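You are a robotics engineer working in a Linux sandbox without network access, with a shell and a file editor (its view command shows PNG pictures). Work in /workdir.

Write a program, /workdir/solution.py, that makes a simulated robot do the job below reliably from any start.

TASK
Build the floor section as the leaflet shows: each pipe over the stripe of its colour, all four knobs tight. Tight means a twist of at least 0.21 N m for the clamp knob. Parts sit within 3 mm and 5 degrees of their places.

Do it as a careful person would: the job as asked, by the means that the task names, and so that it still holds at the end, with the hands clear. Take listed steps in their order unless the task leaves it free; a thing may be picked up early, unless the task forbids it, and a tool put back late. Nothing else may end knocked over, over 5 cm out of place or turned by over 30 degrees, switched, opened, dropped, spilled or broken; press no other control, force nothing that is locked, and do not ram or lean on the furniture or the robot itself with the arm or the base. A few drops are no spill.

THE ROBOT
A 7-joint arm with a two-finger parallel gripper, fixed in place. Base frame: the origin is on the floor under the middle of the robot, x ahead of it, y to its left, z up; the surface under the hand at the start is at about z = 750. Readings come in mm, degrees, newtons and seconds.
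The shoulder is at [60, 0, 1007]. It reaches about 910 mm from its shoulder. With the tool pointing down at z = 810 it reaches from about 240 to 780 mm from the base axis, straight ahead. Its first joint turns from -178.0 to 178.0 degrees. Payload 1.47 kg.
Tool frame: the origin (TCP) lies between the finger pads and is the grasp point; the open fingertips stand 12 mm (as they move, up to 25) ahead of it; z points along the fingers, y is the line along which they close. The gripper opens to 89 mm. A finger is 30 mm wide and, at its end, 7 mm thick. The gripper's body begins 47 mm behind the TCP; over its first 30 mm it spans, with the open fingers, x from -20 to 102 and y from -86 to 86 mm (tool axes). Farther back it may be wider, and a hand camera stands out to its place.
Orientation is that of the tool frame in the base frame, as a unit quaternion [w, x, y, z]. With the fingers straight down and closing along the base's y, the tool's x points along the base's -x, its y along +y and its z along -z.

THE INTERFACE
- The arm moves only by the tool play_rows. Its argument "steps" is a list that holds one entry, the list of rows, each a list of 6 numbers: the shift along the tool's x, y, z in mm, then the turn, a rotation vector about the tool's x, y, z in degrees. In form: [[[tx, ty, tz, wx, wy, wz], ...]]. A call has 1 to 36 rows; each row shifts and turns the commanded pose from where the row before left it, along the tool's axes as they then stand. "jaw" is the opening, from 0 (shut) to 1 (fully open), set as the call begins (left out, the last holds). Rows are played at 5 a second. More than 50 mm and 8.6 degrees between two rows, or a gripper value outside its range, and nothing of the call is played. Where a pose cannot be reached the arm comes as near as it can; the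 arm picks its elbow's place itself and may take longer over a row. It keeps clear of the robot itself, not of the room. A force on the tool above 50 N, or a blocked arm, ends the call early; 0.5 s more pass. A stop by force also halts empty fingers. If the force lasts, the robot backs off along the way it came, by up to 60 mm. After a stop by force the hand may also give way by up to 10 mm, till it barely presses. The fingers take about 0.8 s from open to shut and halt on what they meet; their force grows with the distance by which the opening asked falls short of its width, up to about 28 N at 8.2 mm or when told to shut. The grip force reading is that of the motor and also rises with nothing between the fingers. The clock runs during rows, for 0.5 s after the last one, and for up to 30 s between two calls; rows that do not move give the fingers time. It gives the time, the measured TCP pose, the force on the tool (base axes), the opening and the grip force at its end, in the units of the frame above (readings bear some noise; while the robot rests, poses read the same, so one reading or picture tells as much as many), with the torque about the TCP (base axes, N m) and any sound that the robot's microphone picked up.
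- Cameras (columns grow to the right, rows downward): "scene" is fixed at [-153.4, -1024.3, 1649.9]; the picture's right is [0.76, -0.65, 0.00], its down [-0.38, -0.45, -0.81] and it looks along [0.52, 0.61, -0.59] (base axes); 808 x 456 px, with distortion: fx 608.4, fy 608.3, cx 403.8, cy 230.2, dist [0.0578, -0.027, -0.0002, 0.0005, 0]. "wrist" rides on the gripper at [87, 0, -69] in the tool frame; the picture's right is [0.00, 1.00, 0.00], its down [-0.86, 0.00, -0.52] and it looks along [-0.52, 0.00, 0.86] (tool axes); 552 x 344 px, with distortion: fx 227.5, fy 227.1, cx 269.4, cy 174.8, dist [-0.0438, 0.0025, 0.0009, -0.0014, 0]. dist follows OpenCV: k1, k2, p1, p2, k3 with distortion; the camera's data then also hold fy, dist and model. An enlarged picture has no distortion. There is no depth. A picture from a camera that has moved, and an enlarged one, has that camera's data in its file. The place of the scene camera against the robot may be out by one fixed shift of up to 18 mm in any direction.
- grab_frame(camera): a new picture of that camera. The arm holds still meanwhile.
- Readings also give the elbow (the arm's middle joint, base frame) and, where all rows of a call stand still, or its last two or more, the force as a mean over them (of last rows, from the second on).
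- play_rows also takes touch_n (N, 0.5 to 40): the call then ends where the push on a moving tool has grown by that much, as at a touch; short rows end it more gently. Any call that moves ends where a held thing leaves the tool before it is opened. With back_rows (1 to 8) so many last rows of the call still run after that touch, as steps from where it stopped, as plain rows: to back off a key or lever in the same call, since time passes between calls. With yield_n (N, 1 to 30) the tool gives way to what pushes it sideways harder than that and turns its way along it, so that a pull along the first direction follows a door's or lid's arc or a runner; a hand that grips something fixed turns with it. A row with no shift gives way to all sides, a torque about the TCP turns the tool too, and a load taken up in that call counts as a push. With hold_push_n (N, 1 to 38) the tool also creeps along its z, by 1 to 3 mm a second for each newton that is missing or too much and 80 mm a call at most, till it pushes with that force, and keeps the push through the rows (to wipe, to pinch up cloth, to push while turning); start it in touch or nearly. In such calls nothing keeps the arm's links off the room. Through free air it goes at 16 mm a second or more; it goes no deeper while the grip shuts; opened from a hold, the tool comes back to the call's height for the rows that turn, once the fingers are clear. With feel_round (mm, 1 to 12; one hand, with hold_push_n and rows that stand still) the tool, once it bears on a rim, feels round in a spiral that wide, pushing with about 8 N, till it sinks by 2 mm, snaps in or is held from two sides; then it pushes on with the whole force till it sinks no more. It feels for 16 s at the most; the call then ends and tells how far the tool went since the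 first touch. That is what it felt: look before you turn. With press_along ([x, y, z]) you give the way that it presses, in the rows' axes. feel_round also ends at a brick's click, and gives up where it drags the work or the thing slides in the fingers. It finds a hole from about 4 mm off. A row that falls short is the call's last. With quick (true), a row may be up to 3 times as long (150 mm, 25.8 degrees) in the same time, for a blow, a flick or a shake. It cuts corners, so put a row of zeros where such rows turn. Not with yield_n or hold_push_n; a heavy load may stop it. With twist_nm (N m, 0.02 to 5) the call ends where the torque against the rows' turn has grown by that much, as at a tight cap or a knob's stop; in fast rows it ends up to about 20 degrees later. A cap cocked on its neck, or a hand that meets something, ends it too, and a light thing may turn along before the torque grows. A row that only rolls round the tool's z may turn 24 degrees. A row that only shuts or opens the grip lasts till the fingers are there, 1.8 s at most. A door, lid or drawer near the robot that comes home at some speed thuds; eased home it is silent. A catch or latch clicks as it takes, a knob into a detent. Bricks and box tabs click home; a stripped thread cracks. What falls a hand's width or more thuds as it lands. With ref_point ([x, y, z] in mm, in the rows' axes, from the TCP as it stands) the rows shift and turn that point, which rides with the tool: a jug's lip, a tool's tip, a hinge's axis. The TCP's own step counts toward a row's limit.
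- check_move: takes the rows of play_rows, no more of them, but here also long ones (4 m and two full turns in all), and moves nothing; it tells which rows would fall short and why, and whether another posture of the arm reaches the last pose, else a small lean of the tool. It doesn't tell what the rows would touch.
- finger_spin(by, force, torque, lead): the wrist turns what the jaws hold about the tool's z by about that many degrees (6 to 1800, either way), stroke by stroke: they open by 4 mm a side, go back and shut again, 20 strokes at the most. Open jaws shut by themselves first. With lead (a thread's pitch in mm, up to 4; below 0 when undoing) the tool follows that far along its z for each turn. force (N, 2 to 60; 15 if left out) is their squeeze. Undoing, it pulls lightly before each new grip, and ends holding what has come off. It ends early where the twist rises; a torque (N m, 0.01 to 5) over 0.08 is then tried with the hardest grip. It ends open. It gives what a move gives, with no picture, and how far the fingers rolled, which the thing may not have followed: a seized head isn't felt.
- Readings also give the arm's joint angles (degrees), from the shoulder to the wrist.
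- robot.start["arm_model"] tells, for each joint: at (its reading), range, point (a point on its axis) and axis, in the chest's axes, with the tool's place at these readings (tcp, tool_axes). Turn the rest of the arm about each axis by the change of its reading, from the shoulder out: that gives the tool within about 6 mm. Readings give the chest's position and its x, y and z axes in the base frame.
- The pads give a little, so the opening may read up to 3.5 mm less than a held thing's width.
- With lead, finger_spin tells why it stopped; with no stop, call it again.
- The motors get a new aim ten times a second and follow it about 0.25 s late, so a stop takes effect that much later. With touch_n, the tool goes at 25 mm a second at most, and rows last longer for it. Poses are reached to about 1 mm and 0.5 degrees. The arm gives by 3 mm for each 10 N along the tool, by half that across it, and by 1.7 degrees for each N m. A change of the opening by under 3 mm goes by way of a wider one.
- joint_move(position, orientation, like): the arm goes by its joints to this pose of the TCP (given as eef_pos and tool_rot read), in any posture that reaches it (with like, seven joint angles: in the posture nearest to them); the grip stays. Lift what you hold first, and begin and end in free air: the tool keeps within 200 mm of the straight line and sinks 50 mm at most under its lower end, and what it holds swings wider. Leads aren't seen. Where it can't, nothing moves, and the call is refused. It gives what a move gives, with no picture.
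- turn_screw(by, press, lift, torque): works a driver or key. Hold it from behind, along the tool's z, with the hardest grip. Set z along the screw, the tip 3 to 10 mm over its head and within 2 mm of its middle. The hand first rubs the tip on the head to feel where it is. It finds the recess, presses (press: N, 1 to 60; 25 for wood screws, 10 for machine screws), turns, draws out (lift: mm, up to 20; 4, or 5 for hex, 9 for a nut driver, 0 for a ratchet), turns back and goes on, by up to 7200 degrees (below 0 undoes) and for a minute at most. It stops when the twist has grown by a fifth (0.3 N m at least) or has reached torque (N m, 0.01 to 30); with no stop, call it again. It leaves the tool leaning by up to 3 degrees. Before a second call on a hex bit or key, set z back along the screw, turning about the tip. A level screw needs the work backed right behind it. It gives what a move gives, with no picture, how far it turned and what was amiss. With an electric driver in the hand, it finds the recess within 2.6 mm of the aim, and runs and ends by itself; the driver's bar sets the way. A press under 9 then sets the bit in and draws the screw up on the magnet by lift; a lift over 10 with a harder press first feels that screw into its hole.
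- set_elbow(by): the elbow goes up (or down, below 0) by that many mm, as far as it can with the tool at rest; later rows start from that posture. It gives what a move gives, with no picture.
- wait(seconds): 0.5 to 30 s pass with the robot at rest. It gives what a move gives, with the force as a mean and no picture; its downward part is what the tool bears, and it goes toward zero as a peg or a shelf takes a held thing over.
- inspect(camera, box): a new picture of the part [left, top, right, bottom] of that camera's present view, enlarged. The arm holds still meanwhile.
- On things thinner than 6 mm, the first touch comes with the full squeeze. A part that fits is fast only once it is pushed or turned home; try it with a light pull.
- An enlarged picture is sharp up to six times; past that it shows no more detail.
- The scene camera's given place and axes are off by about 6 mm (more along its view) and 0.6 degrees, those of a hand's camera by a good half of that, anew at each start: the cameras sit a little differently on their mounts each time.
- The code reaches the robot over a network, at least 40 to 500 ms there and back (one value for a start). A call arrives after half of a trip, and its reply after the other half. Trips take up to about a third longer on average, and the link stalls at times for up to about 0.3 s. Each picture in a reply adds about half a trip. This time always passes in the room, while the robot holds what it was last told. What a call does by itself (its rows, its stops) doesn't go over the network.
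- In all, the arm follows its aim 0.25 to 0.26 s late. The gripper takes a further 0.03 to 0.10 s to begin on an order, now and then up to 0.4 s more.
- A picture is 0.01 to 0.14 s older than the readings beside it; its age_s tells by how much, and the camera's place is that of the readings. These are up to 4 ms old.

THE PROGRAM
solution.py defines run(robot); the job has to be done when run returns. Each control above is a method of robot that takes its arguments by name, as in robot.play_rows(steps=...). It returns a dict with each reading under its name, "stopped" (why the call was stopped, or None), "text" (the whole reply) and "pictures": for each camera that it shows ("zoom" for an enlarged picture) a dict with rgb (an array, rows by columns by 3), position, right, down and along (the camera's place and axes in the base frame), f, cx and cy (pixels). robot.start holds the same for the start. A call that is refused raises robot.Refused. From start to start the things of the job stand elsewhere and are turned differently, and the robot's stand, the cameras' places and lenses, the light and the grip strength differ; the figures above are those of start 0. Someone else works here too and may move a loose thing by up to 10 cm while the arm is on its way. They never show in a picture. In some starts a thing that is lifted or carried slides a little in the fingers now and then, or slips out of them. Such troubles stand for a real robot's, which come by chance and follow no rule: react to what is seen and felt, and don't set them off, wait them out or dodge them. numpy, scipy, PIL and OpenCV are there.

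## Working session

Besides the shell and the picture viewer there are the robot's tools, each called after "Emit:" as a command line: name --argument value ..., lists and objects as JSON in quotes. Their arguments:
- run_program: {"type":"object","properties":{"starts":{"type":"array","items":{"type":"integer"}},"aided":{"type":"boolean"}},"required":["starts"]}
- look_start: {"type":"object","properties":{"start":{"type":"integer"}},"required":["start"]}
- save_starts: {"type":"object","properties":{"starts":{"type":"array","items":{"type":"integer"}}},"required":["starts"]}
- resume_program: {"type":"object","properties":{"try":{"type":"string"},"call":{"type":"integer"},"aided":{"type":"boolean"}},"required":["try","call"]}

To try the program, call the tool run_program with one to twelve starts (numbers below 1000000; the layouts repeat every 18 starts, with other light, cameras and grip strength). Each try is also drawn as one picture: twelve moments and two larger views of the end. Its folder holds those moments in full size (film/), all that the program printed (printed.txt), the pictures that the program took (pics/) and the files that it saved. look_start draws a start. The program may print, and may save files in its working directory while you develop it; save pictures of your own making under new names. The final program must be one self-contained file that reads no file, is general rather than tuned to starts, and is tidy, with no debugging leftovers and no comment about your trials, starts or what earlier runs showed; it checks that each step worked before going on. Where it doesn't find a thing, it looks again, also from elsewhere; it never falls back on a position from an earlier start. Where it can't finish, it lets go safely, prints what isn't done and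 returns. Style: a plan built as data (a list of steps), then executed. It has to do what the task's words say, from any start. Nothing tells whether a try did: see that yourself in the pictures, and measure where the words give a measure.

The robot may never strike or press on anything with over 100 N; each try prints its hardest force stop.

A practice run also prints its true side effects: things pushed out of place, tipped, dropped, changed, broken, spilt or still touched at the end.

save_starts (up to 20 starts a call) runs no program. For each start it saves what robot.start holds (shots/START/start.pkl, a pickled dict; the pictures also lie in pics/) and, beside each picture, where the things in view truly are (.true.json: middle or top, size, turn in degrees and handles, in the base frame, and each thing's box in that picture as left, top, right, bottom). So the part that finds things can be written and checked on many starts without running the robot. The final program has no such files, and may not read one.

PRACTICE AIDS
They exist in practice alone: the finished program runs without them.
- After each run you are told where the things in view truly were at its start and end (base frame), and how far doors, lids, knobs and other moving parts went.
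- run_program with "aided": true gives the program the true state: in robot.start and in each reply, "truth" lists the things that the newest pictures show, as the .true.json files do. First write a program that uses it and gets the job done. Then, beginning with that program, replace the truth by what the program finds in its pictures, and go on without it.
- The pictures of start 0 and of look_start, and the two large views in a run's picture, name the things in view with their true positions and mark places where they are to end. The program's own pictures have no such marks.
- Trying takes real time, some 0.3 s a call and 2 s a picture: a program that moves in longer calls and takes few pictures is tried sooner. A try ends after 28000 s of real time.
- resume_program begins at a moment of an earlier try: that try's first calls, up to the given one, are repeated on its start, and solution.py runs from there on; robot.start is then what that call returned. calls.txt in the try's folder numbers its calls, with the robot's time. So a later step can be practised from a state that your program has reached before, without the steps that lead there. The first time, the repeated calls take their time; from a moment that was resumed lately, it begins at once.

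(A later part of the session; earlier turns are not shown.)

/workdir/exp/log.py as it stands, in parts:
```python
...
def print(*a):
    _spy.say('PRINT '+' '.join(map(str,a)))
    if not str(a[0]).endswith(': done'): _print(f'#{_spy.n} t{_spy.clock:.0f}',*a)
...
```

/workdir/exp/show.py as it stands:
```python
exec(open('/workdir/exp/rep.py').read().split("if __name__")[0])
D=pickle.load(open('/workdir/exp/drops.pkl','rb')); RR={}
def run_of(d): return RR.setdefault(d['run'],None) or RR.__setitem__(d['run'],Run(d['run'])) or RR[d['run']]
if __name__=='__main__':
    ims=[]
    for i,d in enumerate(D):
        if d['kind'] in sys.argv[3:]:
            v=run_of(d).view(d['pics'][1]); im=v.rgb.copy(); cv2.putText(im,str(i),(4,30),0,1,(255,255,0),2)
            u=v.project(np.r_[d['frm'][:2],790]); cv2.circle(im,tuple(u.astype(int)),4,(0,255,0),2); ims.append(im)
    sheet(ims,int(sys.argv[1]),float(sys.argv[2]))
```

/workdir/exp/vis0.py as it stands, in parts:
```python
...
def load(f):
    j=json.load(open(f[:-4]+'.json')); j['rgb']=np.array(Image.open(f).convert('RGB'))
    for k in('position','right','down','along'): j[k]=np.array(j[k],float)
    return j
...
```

View /workdir/pics/m.png

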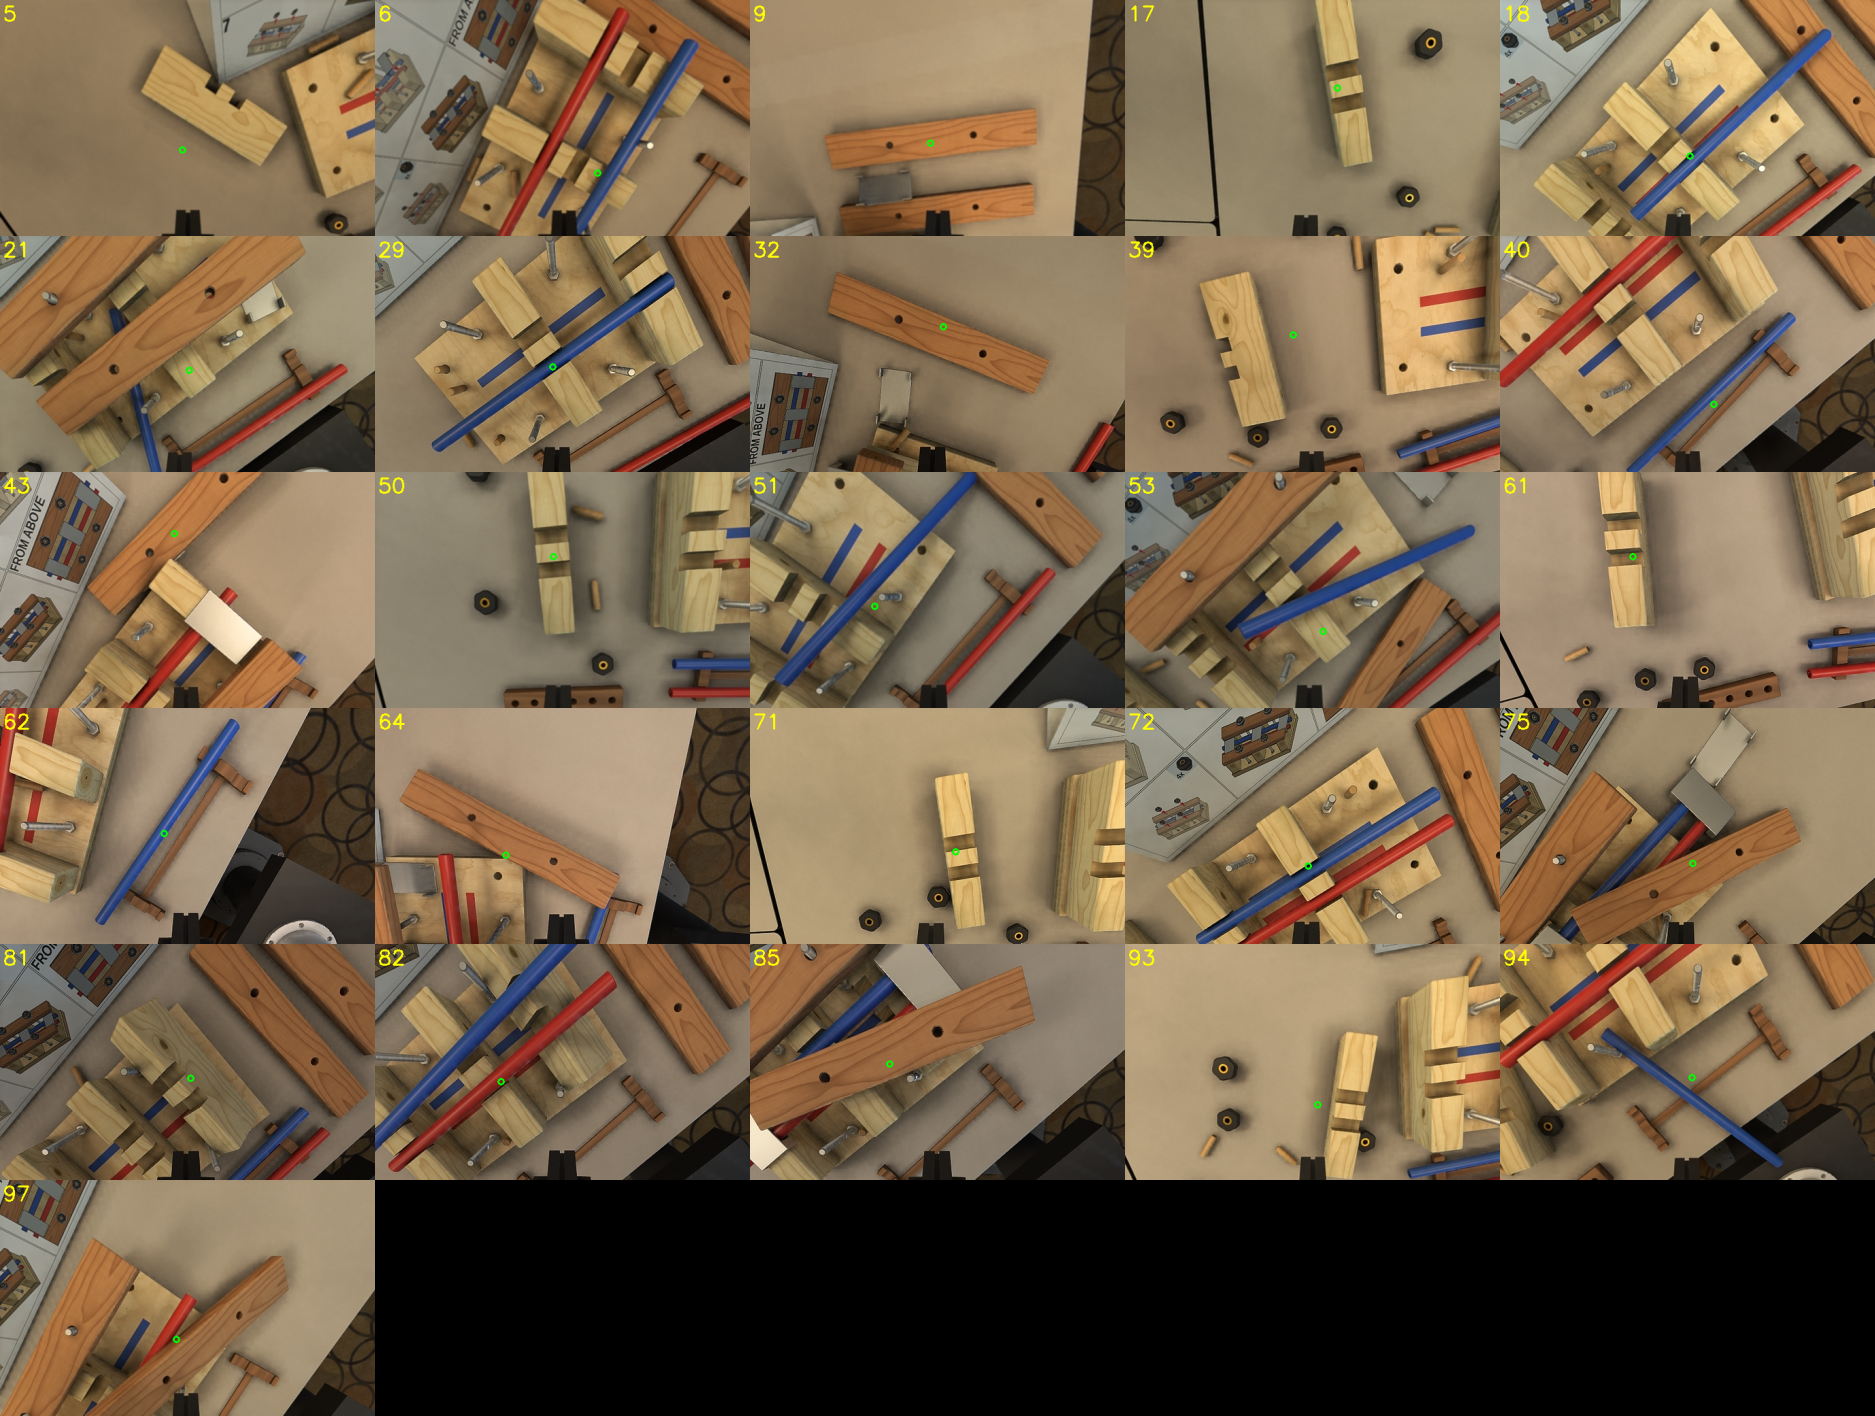

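```bash
cd /workdir && for f in runs/017_start{4,5,6,8}/log.txt runs/019_start{21,24}/log.txt; do echo "== $f"; grep -B7 "PRINT.*left the tool" $f | grep -v harness | grep -v "^--" | awk '/PRINT/{print; print ""; next} {print}' | cut -c1-150 | grep -B6 "PRINT.*stopped in row" | grep -v "^$"; done | cut -c1-135 | grep -v "track_base\|^--"
```

```text
== runs/017_start4/log.txt
   #291 t445 play_rows 5 {} [296.6, 13.1, 1079.5] F[0.2, -0.2, -0.5] op22.0 g0.0 
   #293 t447 play_rows 7 {'jaw': 0.33707865168539325} [291.2, 128.8, 920.7] F[1.0, 0.2, 0.4] op29.9 g0.1 
   #294 t448 play_rows 4 {} [289.5, 129.9, 845.0] F[-0.9, -0.1, 0.0] op29.9 g0.2 
   #295 t452 play_rows 16 {'touch_n': 4.0} [290.4, 130.2, 787.2] F[-1.4, -0.2, -0.7] op29.9 g0.0 
   #296 t453 play_rows 1 {'jaw': 0.0} [290.5, 130.2, 787.2] F[-0.1, 0.4, 0.9] op16.0 g25.7 
   #297 t456 play_rows 7 {} [291.2, 129.5, 921.7] F[-0.3, -0.1, -0.5] op0.0 g20.6 ['stopped in row 7: the held thing left the tool; the
#297 t456 PRINT fit blue pipe 1: stopped in row 7: the held thing left the tool; the commanded pose is now the measured one
== runs/017_start5/log.txt
#143 t270 check_hold dowel still 0.68 [-0.1  0.   0. ] r-0.1 slid 1.00 [-8.8 -0.   8.8] r4.3 MOVED TRUE-est [-1.7 -0.3 -1.4] tilt 2
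#143 t270 PRINT fit dowel 2: the dowel has slid in the fingers
   #144 t272 play_rows 3 {} [592.7, -114.9, 952.3] F[0.2, 0.6, -0.2] op10.0 g22.9 
   #145 t275 play_rows 15 {} [530.5, 281.4, 949.0] F[-1.7, 4.0, 0.4] op0.0 g18.9 ['heard: thud', 'stopped in row 11: the held thing lef
#145 t275 PRINT while getting clear: stopped in row 11: the held thing left the tool; the commanded pose is now the measured one
== runs/017_start6/log.txt
   #165 t336 play_rows 3 {} [245.2, 439.5, 845.3] F[0.0, 0.6, 0.5] op23.7 g0.0 
   #166 t339 play_rows 13 {'touch_n': 4.0} [246.3, 440.4, 797.6] F[0.1, 0.4, 0.3] op23.7 g0.0 
   #167 t341 play_rows 1 {'jaw': 0.0} [246.4, 440.3, 797.7] F[0.1, 0.2, -0.3] op10.1 g28.0 
   #168 t343 play_rows 7 {} [245.5, 439.4, 939.4] F[0.8, 0.3, 0.1] op10.1 g27.9 
#168 t343 take dowel at [246.4 440.1 770.2   0.    0.    0. ] cost 0.0 held [ -0.2   0.   27.5 155.8  90.1   0.2] TRUE-est [-0.4 -0.1 -
   #169 t347 play_rows 18 {} [431.0, -50.6, 941.3] F[-0.4, -2.5, 1.1] op0.0 g22.9 ['heard: thud', 'stopped in row 17: the held thing le
#169 t347 PRINT fit dowel 6: stopped in row 17: the held thing left the tool; the commanded pose is now the measured one
== runs/017_start8/log.txt
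   #52 t125 play_rows 3 {} [601.6, 147.3, 845.6] F[0.1, 0.3, -0.5] op23.8 g0.0 
   #53 t128 play_rows 13 {'touch_n': 4.0} [602.2, 146.9, 797.9] F[-0.5, 0.5, 0.7] op23.8 g0.1 
   #54 t130 play_rows 1 {'jaw': 0.0} [602.2, 147.0, 798.2] F[-0.5, -0.6, -0.2] op10.1 g27.8 
   #55 t132 play_rows 7 {} [601.5, 146.3, 940.8] F[-0.4, 0.1, 0.5] op10.1 g28.0 
#55 t132 take dowel at [601.8 146.8 770.1   0.    0.    0. ] cost 0.8 held [  -0.3   -0.    28.1 -142.7 -109.6   -0.2] TRUE-est [ 0.2  
   #56 t135 play_rows 16 {} [588.3, 59.6, 940.1] F[-0.1, -0.8, -0.4] op0.1 g22.3 ['heard: thud', 'stopped in row 13: the held thing lef
#56 t135 PRINT fit dowel 1: stopped in row 13: the held thing left the tool; the commanded pose is now the measured one
   #223 t419 joint_move  {} [409.0, 135.9, 933.8] F[0.1, -0.5, -0.3] op15.6 g0.0 
   #224 t421 play_rows 5 {'jaw': 0.5842696629213483} [460.7, 132.0, 914.5] F[-1.4, -0.1, 0.1] op51.6 g0.1 
   #225 t422 play_rows 3 {} [460.7, 132.9, 851.9] F[-0.2, 0.3, 0.4] op51.6 g0.1 
   #226 t426 play_rows 12 {'touch_n': 4.0} [460.6, 132.4, 809.1] F[0.3, -0.4, 0.2] op51.6 g0.1 
   #227 t427 play_rows 1 {'jaw': 0.0} [460.7, 132.3, 809.4] F[-0.4, 0.1, -0.6] op38.1 g28.2 
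   #228 t430 play_rows 7 {} [460.3, 132.1, 951.3] F[-0.6, 0.2, 0.4] op0.0 g22.5 ['stopped in row 7: the held thing left the tool; the c
#228 t430 PRINT fit joist 1: stopped in row 7: the held thing left the tool; the commanded pose is now the measured one
== runs/019_start21/log.txt
   #338 t615 joint_move  {} [384.1, -397.3, 868.2] F[0.2, -1.0, -0.3] op0.0 g23.1 
   #339 t616 play_rows 5 {'jaw': 0.651685393258427} [438.2, -398.3, 859.1] F[-0.7, -0.3, 1.0] op58.3 g0.0 
   #340 t617 play_rows 1 {} [439.2, -398.9, 846.3] F[0.6, -0.6, -0.8] op58.3 g0.0 
   #341 t621 play_rows 16 {'touch_n': 4.0} [438.8, -397.8, 786.3] F[-0.2, 0.7, -0.1] op58.3 g0.1 
   #342 t623 play_rows 1 {'jaw': 0.0} [438.7, -397.8, 786.3] F[-1.2, 0.1, 0.2] op43.8 g27.2 
   #343 t625 play_rows 5 {} [437.8, -397.8, 871.7] F[0.2, 0.1, -0.2] op0.1 g22.6 ['stopped in row 5: the held thing left the tool; the 
#343 t625 PRINT fit guard 1: stopped in row 5: the held thing left the tool; the commanded pose is now the measured one
== runs/019_start24/log.txt
   #275 t478 play_rows 1 {} [265.1, -145.5, 845.4] F[-0.3, 0.6, -0.6] op29.9 g0.0 
   #276 t482 play_rows 16 {'touch_n': 4.0} [264.6, -146.4, 787.0] F[-1.1, -0.3, 0.2] op29.9 g0.1 
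   #277 t483 play_rows 1 {'jaw': 0.0} [264.6, -146.4, 787.1] F[0.5, -0.1, 0.0] op15.8 g25.5 
   #278 t485 play_rows 5 {} [264.6, -146.5, 864.5] F[0.0, -0.8, -0.8] op0.0 g20.8 
#278 t485 take red pipe at [269.6  -7.5 766.1   0.    0.   87.9] cost 2.7 held [-139.   -0.   21.    0. -180.   -0.] TRUE-est [-0.6  0.
   #279 t486 play_rows 8 {} [266.5, -147.6, 866.6] F[-0.7, -0.4, 1.4] op0.0 g21.0 ['stopped in row 1: the held thing left the tool; the
#279 t486 PRINT fit red pipe 1: stopped in row 1: the held thing left the tool; the commanded pose is now the measured one
   #321 t573 play_rows 1 {} [269.1, -396.9, 844.1] F[0.0, 0.1, 0.6] op57.7 g0.0 
   #322 t577 play_rows 16 {'touch_n': 4.0} [268.7, -397.4, 786.2] F[0.2, 0.6, -0.6] op57.7 g0.0 
   #323 t579 play_rows 1 {'jaw': 0.0} [268.7, -397.3, 786.2] F[0.0, -0.1, -0.1] op44.0 g25.2 
   #324 t580 play_rows 5 {} [269.2, -398.0, 870.0] F[-0.4, 0.4, -1.0] op44.0 g26.1 
#324 t580 take guard at [ 268.5 -398.   759.3    0.     0.    18.1] cost 0.6 held [ -0.5   0.   26.9 180.   -0.    0.1] TRUE-est [ 0.5 
   #325 t583 play_rows 19 {} [475.0, -166.1, 924.4] F[1.4, 2.6, 0.0] op0.0 g18.9 ['stopped in row 10: the held thing left the tool; the
#325 t583 PRINT fit guard 1: stopped in row 10: the held thing left the tool; the commanded pose is now the measured one
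   #357 t652 play_rows 14 {} [570.2, -455.7, 868.1] F[-0.3, -0.1, -0.7] op0.1 g18.7 
   #359 t654 play_rows 5 {'jaw': 0.651685393258427} [617.9, -429.7, 858.1] F[0.1, -0.3, -0.8] op58.0 g0.0 
   #360 t655 play_rows 1 {} [617.9, -430.1, 845.0] F[0.2, 0.0, -0.1] op58.0 g0.0 
   #361 t658 play_rows 16 {'touch_n': 4.0} [618.2, -429.9, 786.1] F[0.6, 0.3, 0.1] op58.0 g0.0 
   #362 t660 play_rows 1 {'jaw': 0.0} [618.3, -429.8, 786.2] F[-0.3, -0.5, -0.7] op44.1 g25.9 
   #363 t662 play_rows 5 {} [618.4, -430.6, 870.3] F[0.2, -0.5, 0.0] op0.0 g21.2 ['stopped in row 5: the held thing left the tool; the 
#363 t662 PRINT fit guard 3: stopped in row 5: the held thing left the tool; the commanded pose is now the measured one
```

```bash
cd /workdir && grep -n "take_stock" runs/019_start21/log.txt | cut -c1-1500; grep -B6 -m2 "touched something 40" runs/019_start21/log.txt | cut -c1-170; grep -B8 -m1 "no clear way" runs/019_start21/log.txt | cut -c1-170;  grep -B5 -m1 "no clear way" runs/019_start22/log.txt | cut -c1-170; grep -B5 -m1 "passed its limit" runs/019_start30/log.txt | cut -c1-220;  grep -B5 -m1 "something 54" runs/019_start28/log.txt | cut -c1-170
```

```text
37:#56 t88 take_stock joist [452.5 229.5 781.5] 8 0.99 | joist [500.8 387.6 781.5] 8 0.97 | joist [609.2 484.2 781.5] 16 0.97 | batten [ 405.1 -279.7  759. ] 3 0.99 | batten [ 370.  -202.2  759. ] -180 0.98 | red pipe [243.5   9.  766. ] 87 0.91 | blue pipe [289.5   6.3 766. ] 87 0.88 | dowel holder [263.5 -17.4 761.5] 87 0.71 | guard [ 438.3 -398.2  759.2] -1 1.00 | guard [ 613.  -382.1  759.2] 113 0.99 | guard [ 318.8 -439.   759.2] 167 0.99 | knob [339.9 421.8 760. ] 21 0.99 | knob [410.6 317.3 760. ] 23 0.97 | knob [618.  320.1 760. ] 13 0.93 | knob [202.  232.6 760. ] 15 0.78 | dowel [327.1 198.3 770. ] 0 1.00 |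 dowel [329.5 264.5 770. ] 0 1.00 | dowel [583.4 216.3 770. ] 0 1.00 | dowel [480.3 466.9 770. ] 0 1.00 | dowel [297.4 331.3 770. ] 0 0.82 | dowel [194.7  81.1 770. ] 0 0.57
#78 t149 check_seat dowel 1 sup 0.67 n 15 d [-0.4  0.1  0. ]
#78 t149 PRINT fit dowel 1: done
   #79 t152 play_rows 8 {} [531.7, 202.8, 917.1] F[-0.1, 0.5, -0.7] op15.5 g0.1 
   #81 t154 play_rows 5 {'jaw': 0.2696629213483146} [583.4, 216.2, 908.4] F[-0.2, -0.1, 0.2] op23.8 g0.1 
   #82 t155 play_rows 3 {} [583.4, 215.9, 845.2] F[0.6, -0.4, 0.8] op23.8 g0.1 
   #83 t156 play_rows 13 {'touch_n': 4.0} [583.3, 215.5, 838.0] F[-1.5, 0.0, 0.3] op23.8 g0.0 ['stopped in row 5: TOUCH']
#83 t156 PRINT fit dowel 2: the hand touched something 40 mm above the grip
   #84 t158 play_rows 5 {} [583.8, 216.6, 908.8] F[-0.4, -0.1, 0.2] op23.8 g0.1 
   #85 t163 play_rows 20 {} [610.5, 189.7, 905.1] F[-0.2, 0.3, -0.3] op23.8 g0.1 
   #87 t164 play_rows 4 {'jaw': 0.2696629213483146} [583.8, 216.1, 915.9] F[-0.2, 0.3, 0.0] op23.8 g0.1 
   #88 t166 play_rows 3 {} [583.2, 217.0, 844.5] F[0.4, 0.2, 0.6] op23.8 g0.0 
   #89 t167 play_rows 13 {'touch_n': 4.0} [583.5, 217.0, 838.1] F[-0.4, -0.7, 0.4] op23.8 g0.0 ['stopped in row 5: TOUCH']
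#89 t167 PRINT fit dowel 2: the hand touched something 40 mm above the grip
   #268 t485 play_rows 20 {} [239.9, -34.8, 1076.9] F[-0.7, -0.9, 0.5] op0.1 g23.1 
   #270 t488 play_rows 9 {'jaw': 0.33707865168539325} [252.7, 152.8, 892.4] F[1.0, -1.5, -0.7] op30.1 g0.0 
   #271 t489 play_rows 2 {} [251.8, 152.0, 844.2] F[-0.2, 0.3, -0.6] op30.1 g0.0 
   #272 t493 play_rows 18 {'touch_n': 4.0} [252.4, 152.2, 777.9] F[-0.4, -0.6, -1.0] op30.1 g0.1 
   #273 t494 play_rows 1 {'jaw': 0.0} [252.3, 152.2, 777.9] F[0.2, -0.3, -0.5] op15.5 g28.1 
   #274 t496 play_rows 6 {} [252.1, 152.4, 891.0] F[0.4, -0.2, 0.4] op15.5 g28.3 
   #275 t497 joint_move  {} [252.2, 151.9, 893.0] F[0.8, 0.1, -1.2] op15.5 g27.4 
#275 t497 take red pipe at [243.8  12.4 758.    0.    0.   86.6] cost 2.6 held [-140.2    0.    19.5  180.    -0.     0.3] TRUE-est [ 0.2 -3.4  8. ] tilt 0
#275 t497 PRINT fit red pipe 1: there is no clear way for the hand
   #352 t549 play_rows 1 {} [200.5, -186.1, 844.7] F[0.8, 0.0, 0.3] op29.6 g0.0 
   #353 t553 play_rows 18 {'touch_n': 4.0} [199.5, -185.5, 779.6] F[0.6, -0.7, -0.1] op29.6 g0.1 
   #354 t554 play_rows 1 {'jaw': 0.0} [199.5, -185.4, 779.5] F[0.1, 0.0, -0.5] op16.3 g27.6 
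   #355 t556 play_rows 5 {} [199.3, -185.3, 864.3] F[-0.3, 0.2, -0.8] op16.3 g27.6 
#355 t556 take red pipe at [205.  -45.7 758.3   0.    0.   87.8] cost 2.4 held [-139.8   -0.    21.2   -0.   180.     0. ] TRUE-est [ 0.   0.7 -0.3] tilt 0
#355 t556 PRINT fit red pipe 1: there is no clear way for the hand
   #374 t687 play_rows 3 {} [530.6, 193.1, 880.0] F[0.0, -0.9, -0.6] op44.0 g27.5 
   #375 t688 play_rows 1 {} [530.4, 192.9, 880.2] F[-0.4, -0.3, -0.9] op44.0 g28.0 
   #376 t689 play_rows 1 {} [531.4, 193.6, 879.8] F[-0.2, 0.9, -0.4] op44.0 g27.5 
   #377 t690 play_rows 1 {} [530.4, 192.8, 879.5] F[-0.4, 0.1, -1.2] op44.0 g27.7 
#377 t690 home_in [-0.62, 0.56, 0.26, 0.23, 0.08, -0.02] aim [ 0.   0.9  0.7 -0.2  0.1  0.1]
   #378 t693 play_rows 10 {'touch_n': 7} [531.0, 192.2, 861.5] F[-0.6, -0.1, -1.1] op44.0 g28.2 ['stopped in row 10: the force on the tool passed its limit at 50 N (the readings are from after the stop); the commanded po
#430 t836 PRINT fit knob 1: done
   #431 t843 play_rows 21 {} [461.2, 418.9, 868.8] F[-1.0, 0.2, 0.7] op0.1 g14.5 
   #433 t845 play_rows 5 {'jaw': 0.5280898876404494} [497.3, 458.4, 859.3] F[-0.3, 0.0, -0.4] op46.6 g0.1 
   #434 t846 play_rows 1 {} [498.7, 458.2, 846.7] F[0.2, 0.0, -0.4] op46.6 g0.0 
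   #435 t848 play_rows 17 {'touch_n': 4.0} [498.4, 457.8, 836.3] F[-0.7, -0.8, 0.2] op46.9 g0.3 ['stopped in row 5: TOUCH']
#435 t848 PRINT fit knob 2: the hand touched something 54 mm above the grip
```

```bash
cd /workdir && for f in runs/017_*/log.txt runs/019_*/log.txt; do grep -H "take .* pipe\|check_hold .* pipe\|check_seat .* pipe" $f | sed 's/runs\///; s/\/log.txt//; s/  */ /g' | cut -c1-175; done | grep -v "blue" | head -60
```

```text
017_start2:#265 t397 take red pipe at [250.1 54.9 766.1 0. 0. 89.9] cost 1.8 held [-73.8 -0. 20.2 180. 0. 0.1] TRUE-est [-0.1 0.1 -0.1] tilt 0
017_start2:#268 t399 check_hold red pipe still 0.98 [ 0.8 -0.1 0.1] r0.1 slid 0.98 [ 0.9 -0.1 -1. ] r-0.9 TRUE-est [0. 0.4 0.5] tilt 1
017_start2:#276 t410 check_seat red pipe 1 sup 0.99 n 110 d [-0.5 1.1 0. ]
017_start4:#276 t423 take red pipe at [205. -45. 758.1 0. 0. 88.2] cost 2.9 held [-73.4 -0. 21.3 0. 180. 0.1] TRUE-est [-0. 0. -0.1] tilt 0
017_start4:#279 t430 check_hold red pipe still 0.85 [-0.6 0.1 -0. ] r-0.0 slid 0.86 [-0.7 0.1 8.1] r2.5 TRUE-est [0.1 0.1 0.1] tilt 11
017_start4:#290 t442 check_seat red pipe 1 sup 1.00 n 109 d [-0.8 0.7 0.3]
017_start7:#290 t518 take red pipe at [251.8 3.2 766.1 0. 0. 87.7] cost 3.0 held [ -73.2 -0. 34. -179.3 -0. 15.5] TRUE-est [ 0.2 0.8 -0.1] tilt 0
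017_start7:#293 t526 check_hold red pipe still 0.89 [1. 0.1 0.1] r0.0 slid 0.93 [ 0.4 0.1 -4. ] r-2.0 TRUE-est [ 0.4 -0.8 -0.1] tilt 1
017_start7:#304 t540 check_seat red pipe 1 sup 0.95 n 109 d [1.2 0.3 0. ]
017_start9:#260 t412 take red pipe at [274.9 167.1 766. 0. 0. 89.2] cost 1.6 held [-74. -0. 21. 180. -0. 0.3] TRUE-est [ 0.1 -0.1 0. ] tilt 0
017_start9:#263 t414 check_hold red pipe still 0.93 [-1. 0.1 0. ] r0.0 slid 0.99 [-1. 0. 2.] r0.1 TRUE-est [-0.6 -0.7 0. ] tilt 0
017_start9:#274 t427 check_seat red pipe 1 sup 0.94 n 110 d [-1.1 0.1 0.1]
019_start19:#260 t474 take red pipe at [250.6 -97.3 758.1 0. 0. 90. ] cost 1.7 held [-74.3 0. 22. -0. 179.8 -0. ] TRUE-est [-0.6 2.3 7.9] tilt 0
019_start19:#263 t477 check_hold red pipe still 0.37 [ 0. -0.1 -2.6] r-0.2 slid 0.37 [ 0. -0.1 -2.6] r-0.2 TRUE-est [-0.5 3.1 8.5] tilt 1
019_start19:#276 t501 take red pipe at [251.2 -95.1 766.1 0. 0. 90.1] cost 1.7 held [-74.9 0. 21.3 0. 180. 0. ] TRUE-est [-1.2 -0.9 -0.1] tilt 0
019_start19:#279 t504 check_hold red pipe still 0.63 [-0. 0.1 0.4] r-0.4 slid 0.86 [0.6 0.1 9. ] r3.1 MOVED TRUE-est [-0.6 -0.1 0. ] tilt 0
019_start19:#287 t514 check_seat red pipe 1 sup 0.97 n 128 d [-0.9 -0.3 -0. ]
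019_start21:#275 t497 take red pipe at [243.8 12.4 758. 0. 0. 86.6] cost 2.6 held [-140.2 0. 19.5 180. -0. 0.3] TRUE-est [ 0.2 -3.4 8. ] tilt 0
019_start21:#290 t523 take red pipe at [242.7 9.1 766. 0. 0. 86.4] cost 2.6 held [-139.6 0. 20.8 180. -0. -0. ] TRUE-est [ 0.3 -0.1 0. ] tilt 0
019_start21:#305 t549 take red pipe at [242.3 9.8 766. 0. 0. 86.4] cost 2.6 held [-139.7 0. 20.7 180. -0. 0.1] TRUE-est [-0.3 -0.8 0. ] tilt 0
019_start22:#355 t556 take red pipe at [205. -45.7 758.3 0. 0. 87.8] cost 2.4 held [-139.8 -0. 21.2 -0. 180. 0. ] TRUE-est [ 0. 0.7 -0.3] tilt 0
019_start22:#368 t580 take red pipe at [205. -45.6 758.3 0. 0. 87.9] cost 2.4 held [-139.5 0. 21.1 -0. -179.9 -0. ] TRUE-est [ 0. 0.6 -0.3] tilt 0
019_start22:#381 t605 take red pipe at [206. -45.6 758.3 0. 0. 87.8] cost 2.4 held [-139.3 -0. 20.1 -0. -179.9 -0. ] TRUE-est [ 0. 0.6 -0.3] tilt 0
019_start23:#265 t465 take red pipe at [341.1 3.9 758.1 0. 0. 95.5] cost 2.0 held [-74.7 0. 21.9 -0. 179.8 0. ] TRUE-est [-0.1 4.1 7.9] tilt 0
019_start23:#268 t471 check_hold red pipe still 0.83 [-0.1 0. -4.3] r-0.1 slid 0.83 [-0.1 0. -4.3] r-0.1 TRUE-est [-0.4 -4.4 8.5] tilt 0
019_start23:#279 t484 check_seat red pipe 1 sup 1.00 n 126 d [-3.6 0.3 0.2]
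019_start23:#286 t495 take red pipe at [563.4 10.1 830.1 0. 0. 83.8] cost 2.8 held [-140.8 0. 20.9 180. 0. 0.2] TRUE-est [ 0.6 -0.1 -0.1] tilt 0
019_start23:#289 t496 check_hold red pipe still 0.98 [-0. 0.1 -0.5] r0.2 slid 0.98 [-0. 0.1 -0.5] r0.2 TRUE-est [ 0.5 0.5 -0.1] tilt 0
019_start23:#300 t509 check_seat red pipe 1 sup 0.98 n 127 d [-1.1 -0.4 -0.1]
019_start24:#252 t437 take red pipe at [267.5 -2.4 758.1 0. 0. 88.1] cost 2.7 held [-140.3 0. 20.5 180. -0. 0.1] TRUE-est [ 0.5 -3.6 7.9] tilt 0
019_start24:#265 t458 take red pipe at [268.7 -7.7 766.1 0. 0. 88.1] cost 2.7 held [-140.4 -0. 19.4 180. -0. 0.3] TRUE-est [ 0.3 -0.3 -0.1] tilt 0
019_start24:#278 t485 take red pipe at [269.6 -7.5 766.1 0. 0. 87.9] cost 2.7 held [-139. -0. 21. 0. -180. -0.] TRUE-est [-0.6 0.5 -0.1] tilt 0
019_start26:#428 t754 take red pipe at [295.5 -81.3 757.9 0. 0. 81. ] cost 1.8 held [-73.5 0. 22.3 -0. 179.9 0. ] TRUE-est [0.5 3.3 8.1] tilt 0
019_start26:#431 t756 check_hold red pipe still 0.39 [ 0.1 -0. 4.5] r1.7 slid 0.62 [ 1.2 -0. 7.6] r8.0 MOVED TRUE-est [-0.6 3.1 -4.7] tilt 7
019_start26:#439 t768 check_seat red pipe 1 sup 0.99 n 127 d [-3.7 0.7 -0.1]
019_start26:#446 t779 take red pipe at [513.3 -89.9 829.9 0. 0. -85.4] cost 2.6 held [-140.4 0. 19.7 -180. 0. -0.1] TRUE-est [ 0.7 -0.1 0.1] tilt 0
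019_start26:#449 t781 check_hold red pipe still 1.00 [-0. 0.1 -0.2] r-0.0 slid 1.00 [-0. 0.1 -0.2] r-0.0 TRUE-est [-0.2 -0. 0. ] tilt 0
019_start26:#460 t795 check_seat red pipe 1 sup 0.99 n 126 d [0.4 0.7 0.1]
019_start28:#266 t505 take red pipe at [333.9 125.6 758.1 0. 0. 85.4] cost 1.7 held [-73.9 -0. 22.3 180. -0. 0. ] TRUE-est [ 0.1 -2.6 7.9] tilt 0
019_start28:#269 t507 check_hold red pipe still 0.79 [ 0.1 0.1 -4.6] r0.7 slid 0.79 [ 0.1 0.1 -4.6] r0.7 TRUE-est [-0. -2.5 7.4] tilt 1
019_start28:#277 t519 check_seat red pipe 1 sup 1.00 n 124 d [1.8 0.2 0.1]
019_start30:#261 t494 take red pipe at [300.3 58.2 758.2 0. 0. 90.1] cost 1.8 held [ -74.6 -0. 22. -180. -0. -0.4] TRUE-est [-0.3 -3.2 7.8] tilt 0
019_start30:#264 t496 check_hold red pipe still 0.43 [ 0. 0. -3.8] r-0.6 slid 0.43 [ 0. 0. -3.8] r-0.6 TRUE-est [-0.5 -3.2 8. ] tilt 0
019_start30:#277 t522 take red pipe at [300.5 55.4 766.2 0. 0. 90.2] cost 1.8 held [ -73.4 0. 22.2 -180. 0. 0.1] TRUE-est [-0.5 -0.4 -0.2] tilt 0
019_start30:#280 t524 check_hold red pipe still 0.81 [ 0.2 0.1 -0.6] r0.6 slid 0.95 [0.3 0.2 3.2] r1.4 MOVED TRUE-est [-0.5 -0.6 -0.6] tilt 0
019_start30:#322 t584 check_seat red pipe 1 sup 0.93 n 127 d [-1.6 0.7 0.3]
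019_start34:#261 t528 take red pipe at [305.8 19.5 758. 0. 0. 90. ] cost 1.9 held [ -74.1 0. 22.3 -180. 0. -0.3] TRUE-est [ 0.2 -2.5 8. ] tilt 0
019_start34:#264 t531 check_hold red pipe still 0.62 [-0. 0. -4.6] r0.4 slid 0.62 [-0. 0. -4.6] r0.4 TRUE-est [ 0.9 -2.8 7.9] tilt 0
019_start34:#275 t547 check_seat red pipe 1 sup 0.93 n 126 d [ 2.2 -0.7 0.1]
019_start34:#282 t566 take red pipe at [477. 18.8 830. -0. -0. -94.9] cost 3.0 held [-140.3 0. 20.6 -180. -0. 0.1] TRUE-est [0. 0.2 0. ] tilt 0
019_start34:#285 t567 check_hold red pipe still 0.93 [ 0. -0.1 0.4] r0.5 slid 0.93 [ 0. -0.1 0.4] r0.5 TRUE-est [ 0.3 0.6 -0.5] tilt 0
019_start34:#295 t582 check_seat red pipe 1 sup 0.99 n 127 d [-1.3 -0.1 -0.4]
```

```bash
cd /workdir && python3 exp/rep.py 019_start21 3 1.0 6 80 86 269 40 44
```

```text
Traceback (most recent call last):
  File "/workdir/exp/rep.py", line 44, in <module>
    im=R.view(int(n)).rgb.copy(); cv2.putText(im,n,(4,18),0,.6,(255,0,0),2); ims.append(im)
       ~~~~~~^^^^^^^^
  File "/workdir/exp/rep.py", line 18, in view
    S=s.st[n]; p=load(s.F[n]); tool=frame(S['eef'],camera_axes(p)@S['mount'][:3,:3].T)
      ~~~~^^^
KeyError: 40
```

View /workdir/pics/m.png

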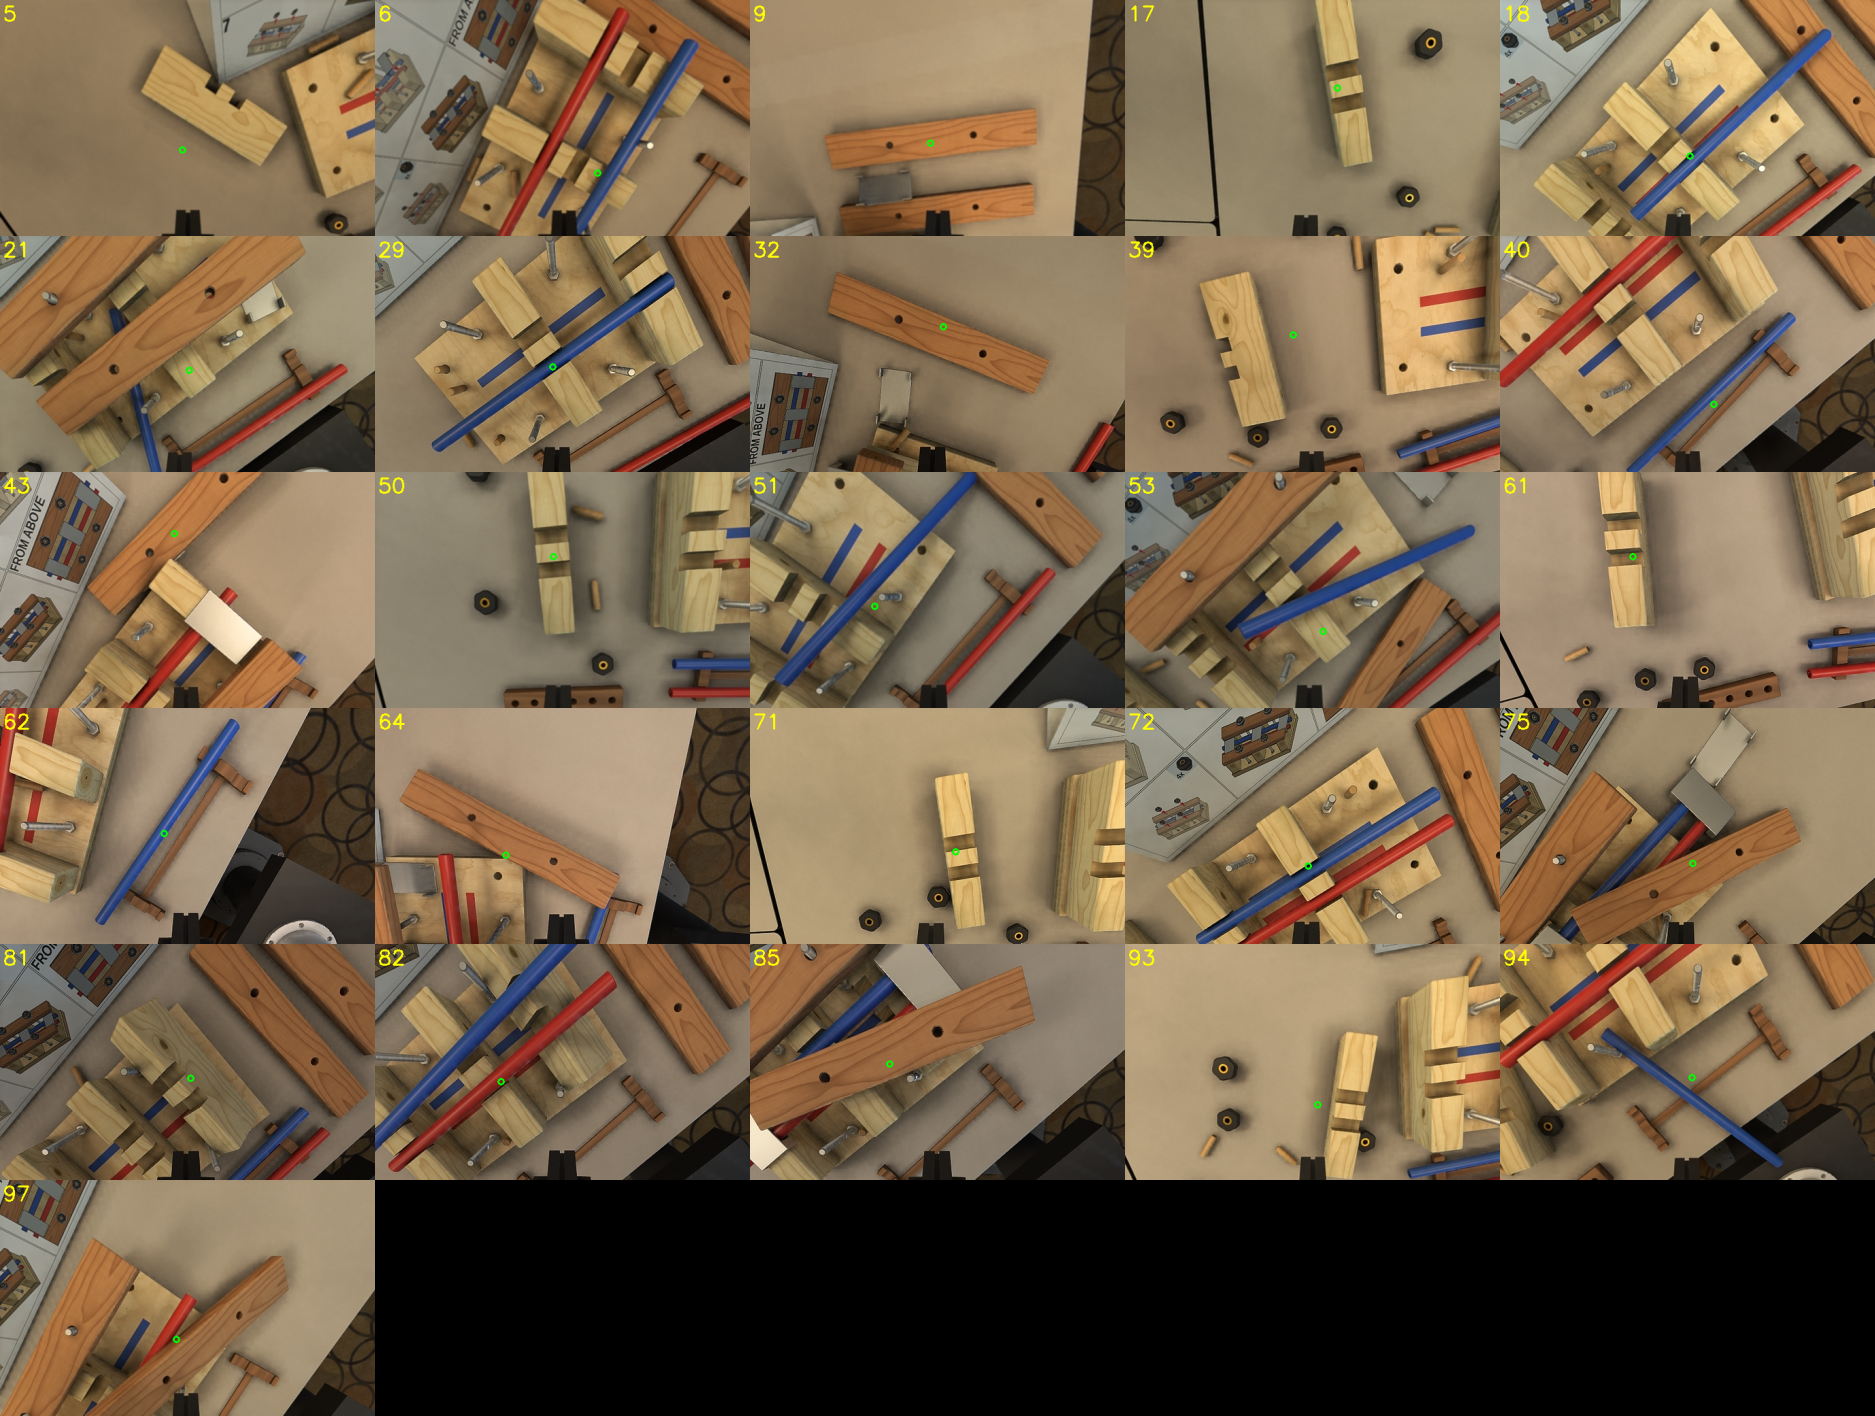

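```bash
cd /workdir && python3 exp/rep.py 019_start21 3 0.9 6 80 86 && python3 - <<'E'
import pickle
S=pickle.load(open('/workdir/shots/3/start.pkl','rb'))
import json,glob
for f in glob.glob('/workdir/shots/3/pics/*scene*true.json'):
    for t in json.load(open(f))['things'] if isinstance(json.load(open(f)),dict) else json.load(open(f)):
        if any(w in t['name'] for w in('leaf','hold','rest','rack','stand','sheet','card')): print(t)
    J=json.load(open(f)); print(set(t['name'] for t in (J['things'] if isinstance(J,dict) else J)))
E
```

```text
{'floor batten', 'fluted dowel', 'pipe guard', 'floor section base', 'notched joist', 'red pipe', 'blue pipe'}
```

View /workdir/pics/m.png

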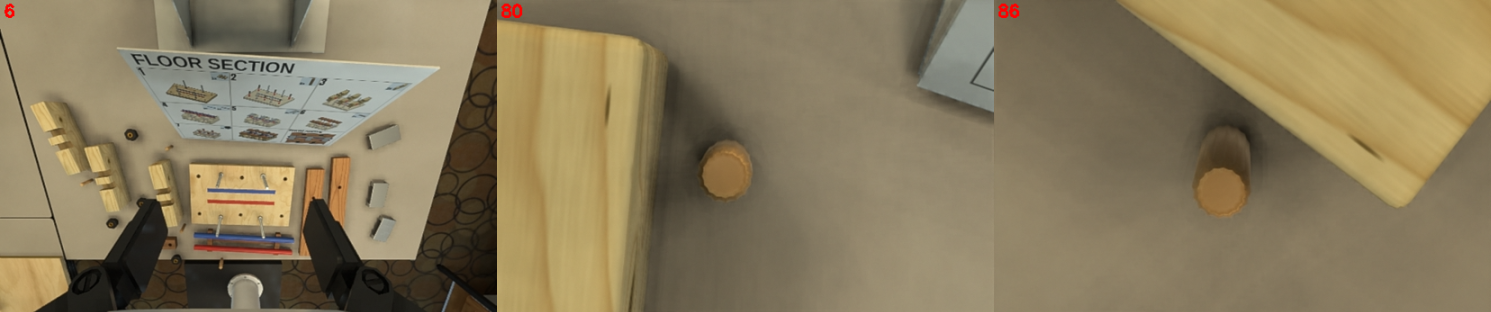

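```bash
cd /workdir && python3 exp/show.py 4 .85 guard && cp pics/m.png pics/m1.png && python3 exp/show.py 5 .68 knob && python3 -c "import cv2; print(cv2.__version__, cv2.createLineSegmentDetector())"
```

```text
4.12.0 < cv2.LineSegmentDetector 0x7fb826658c10>
```

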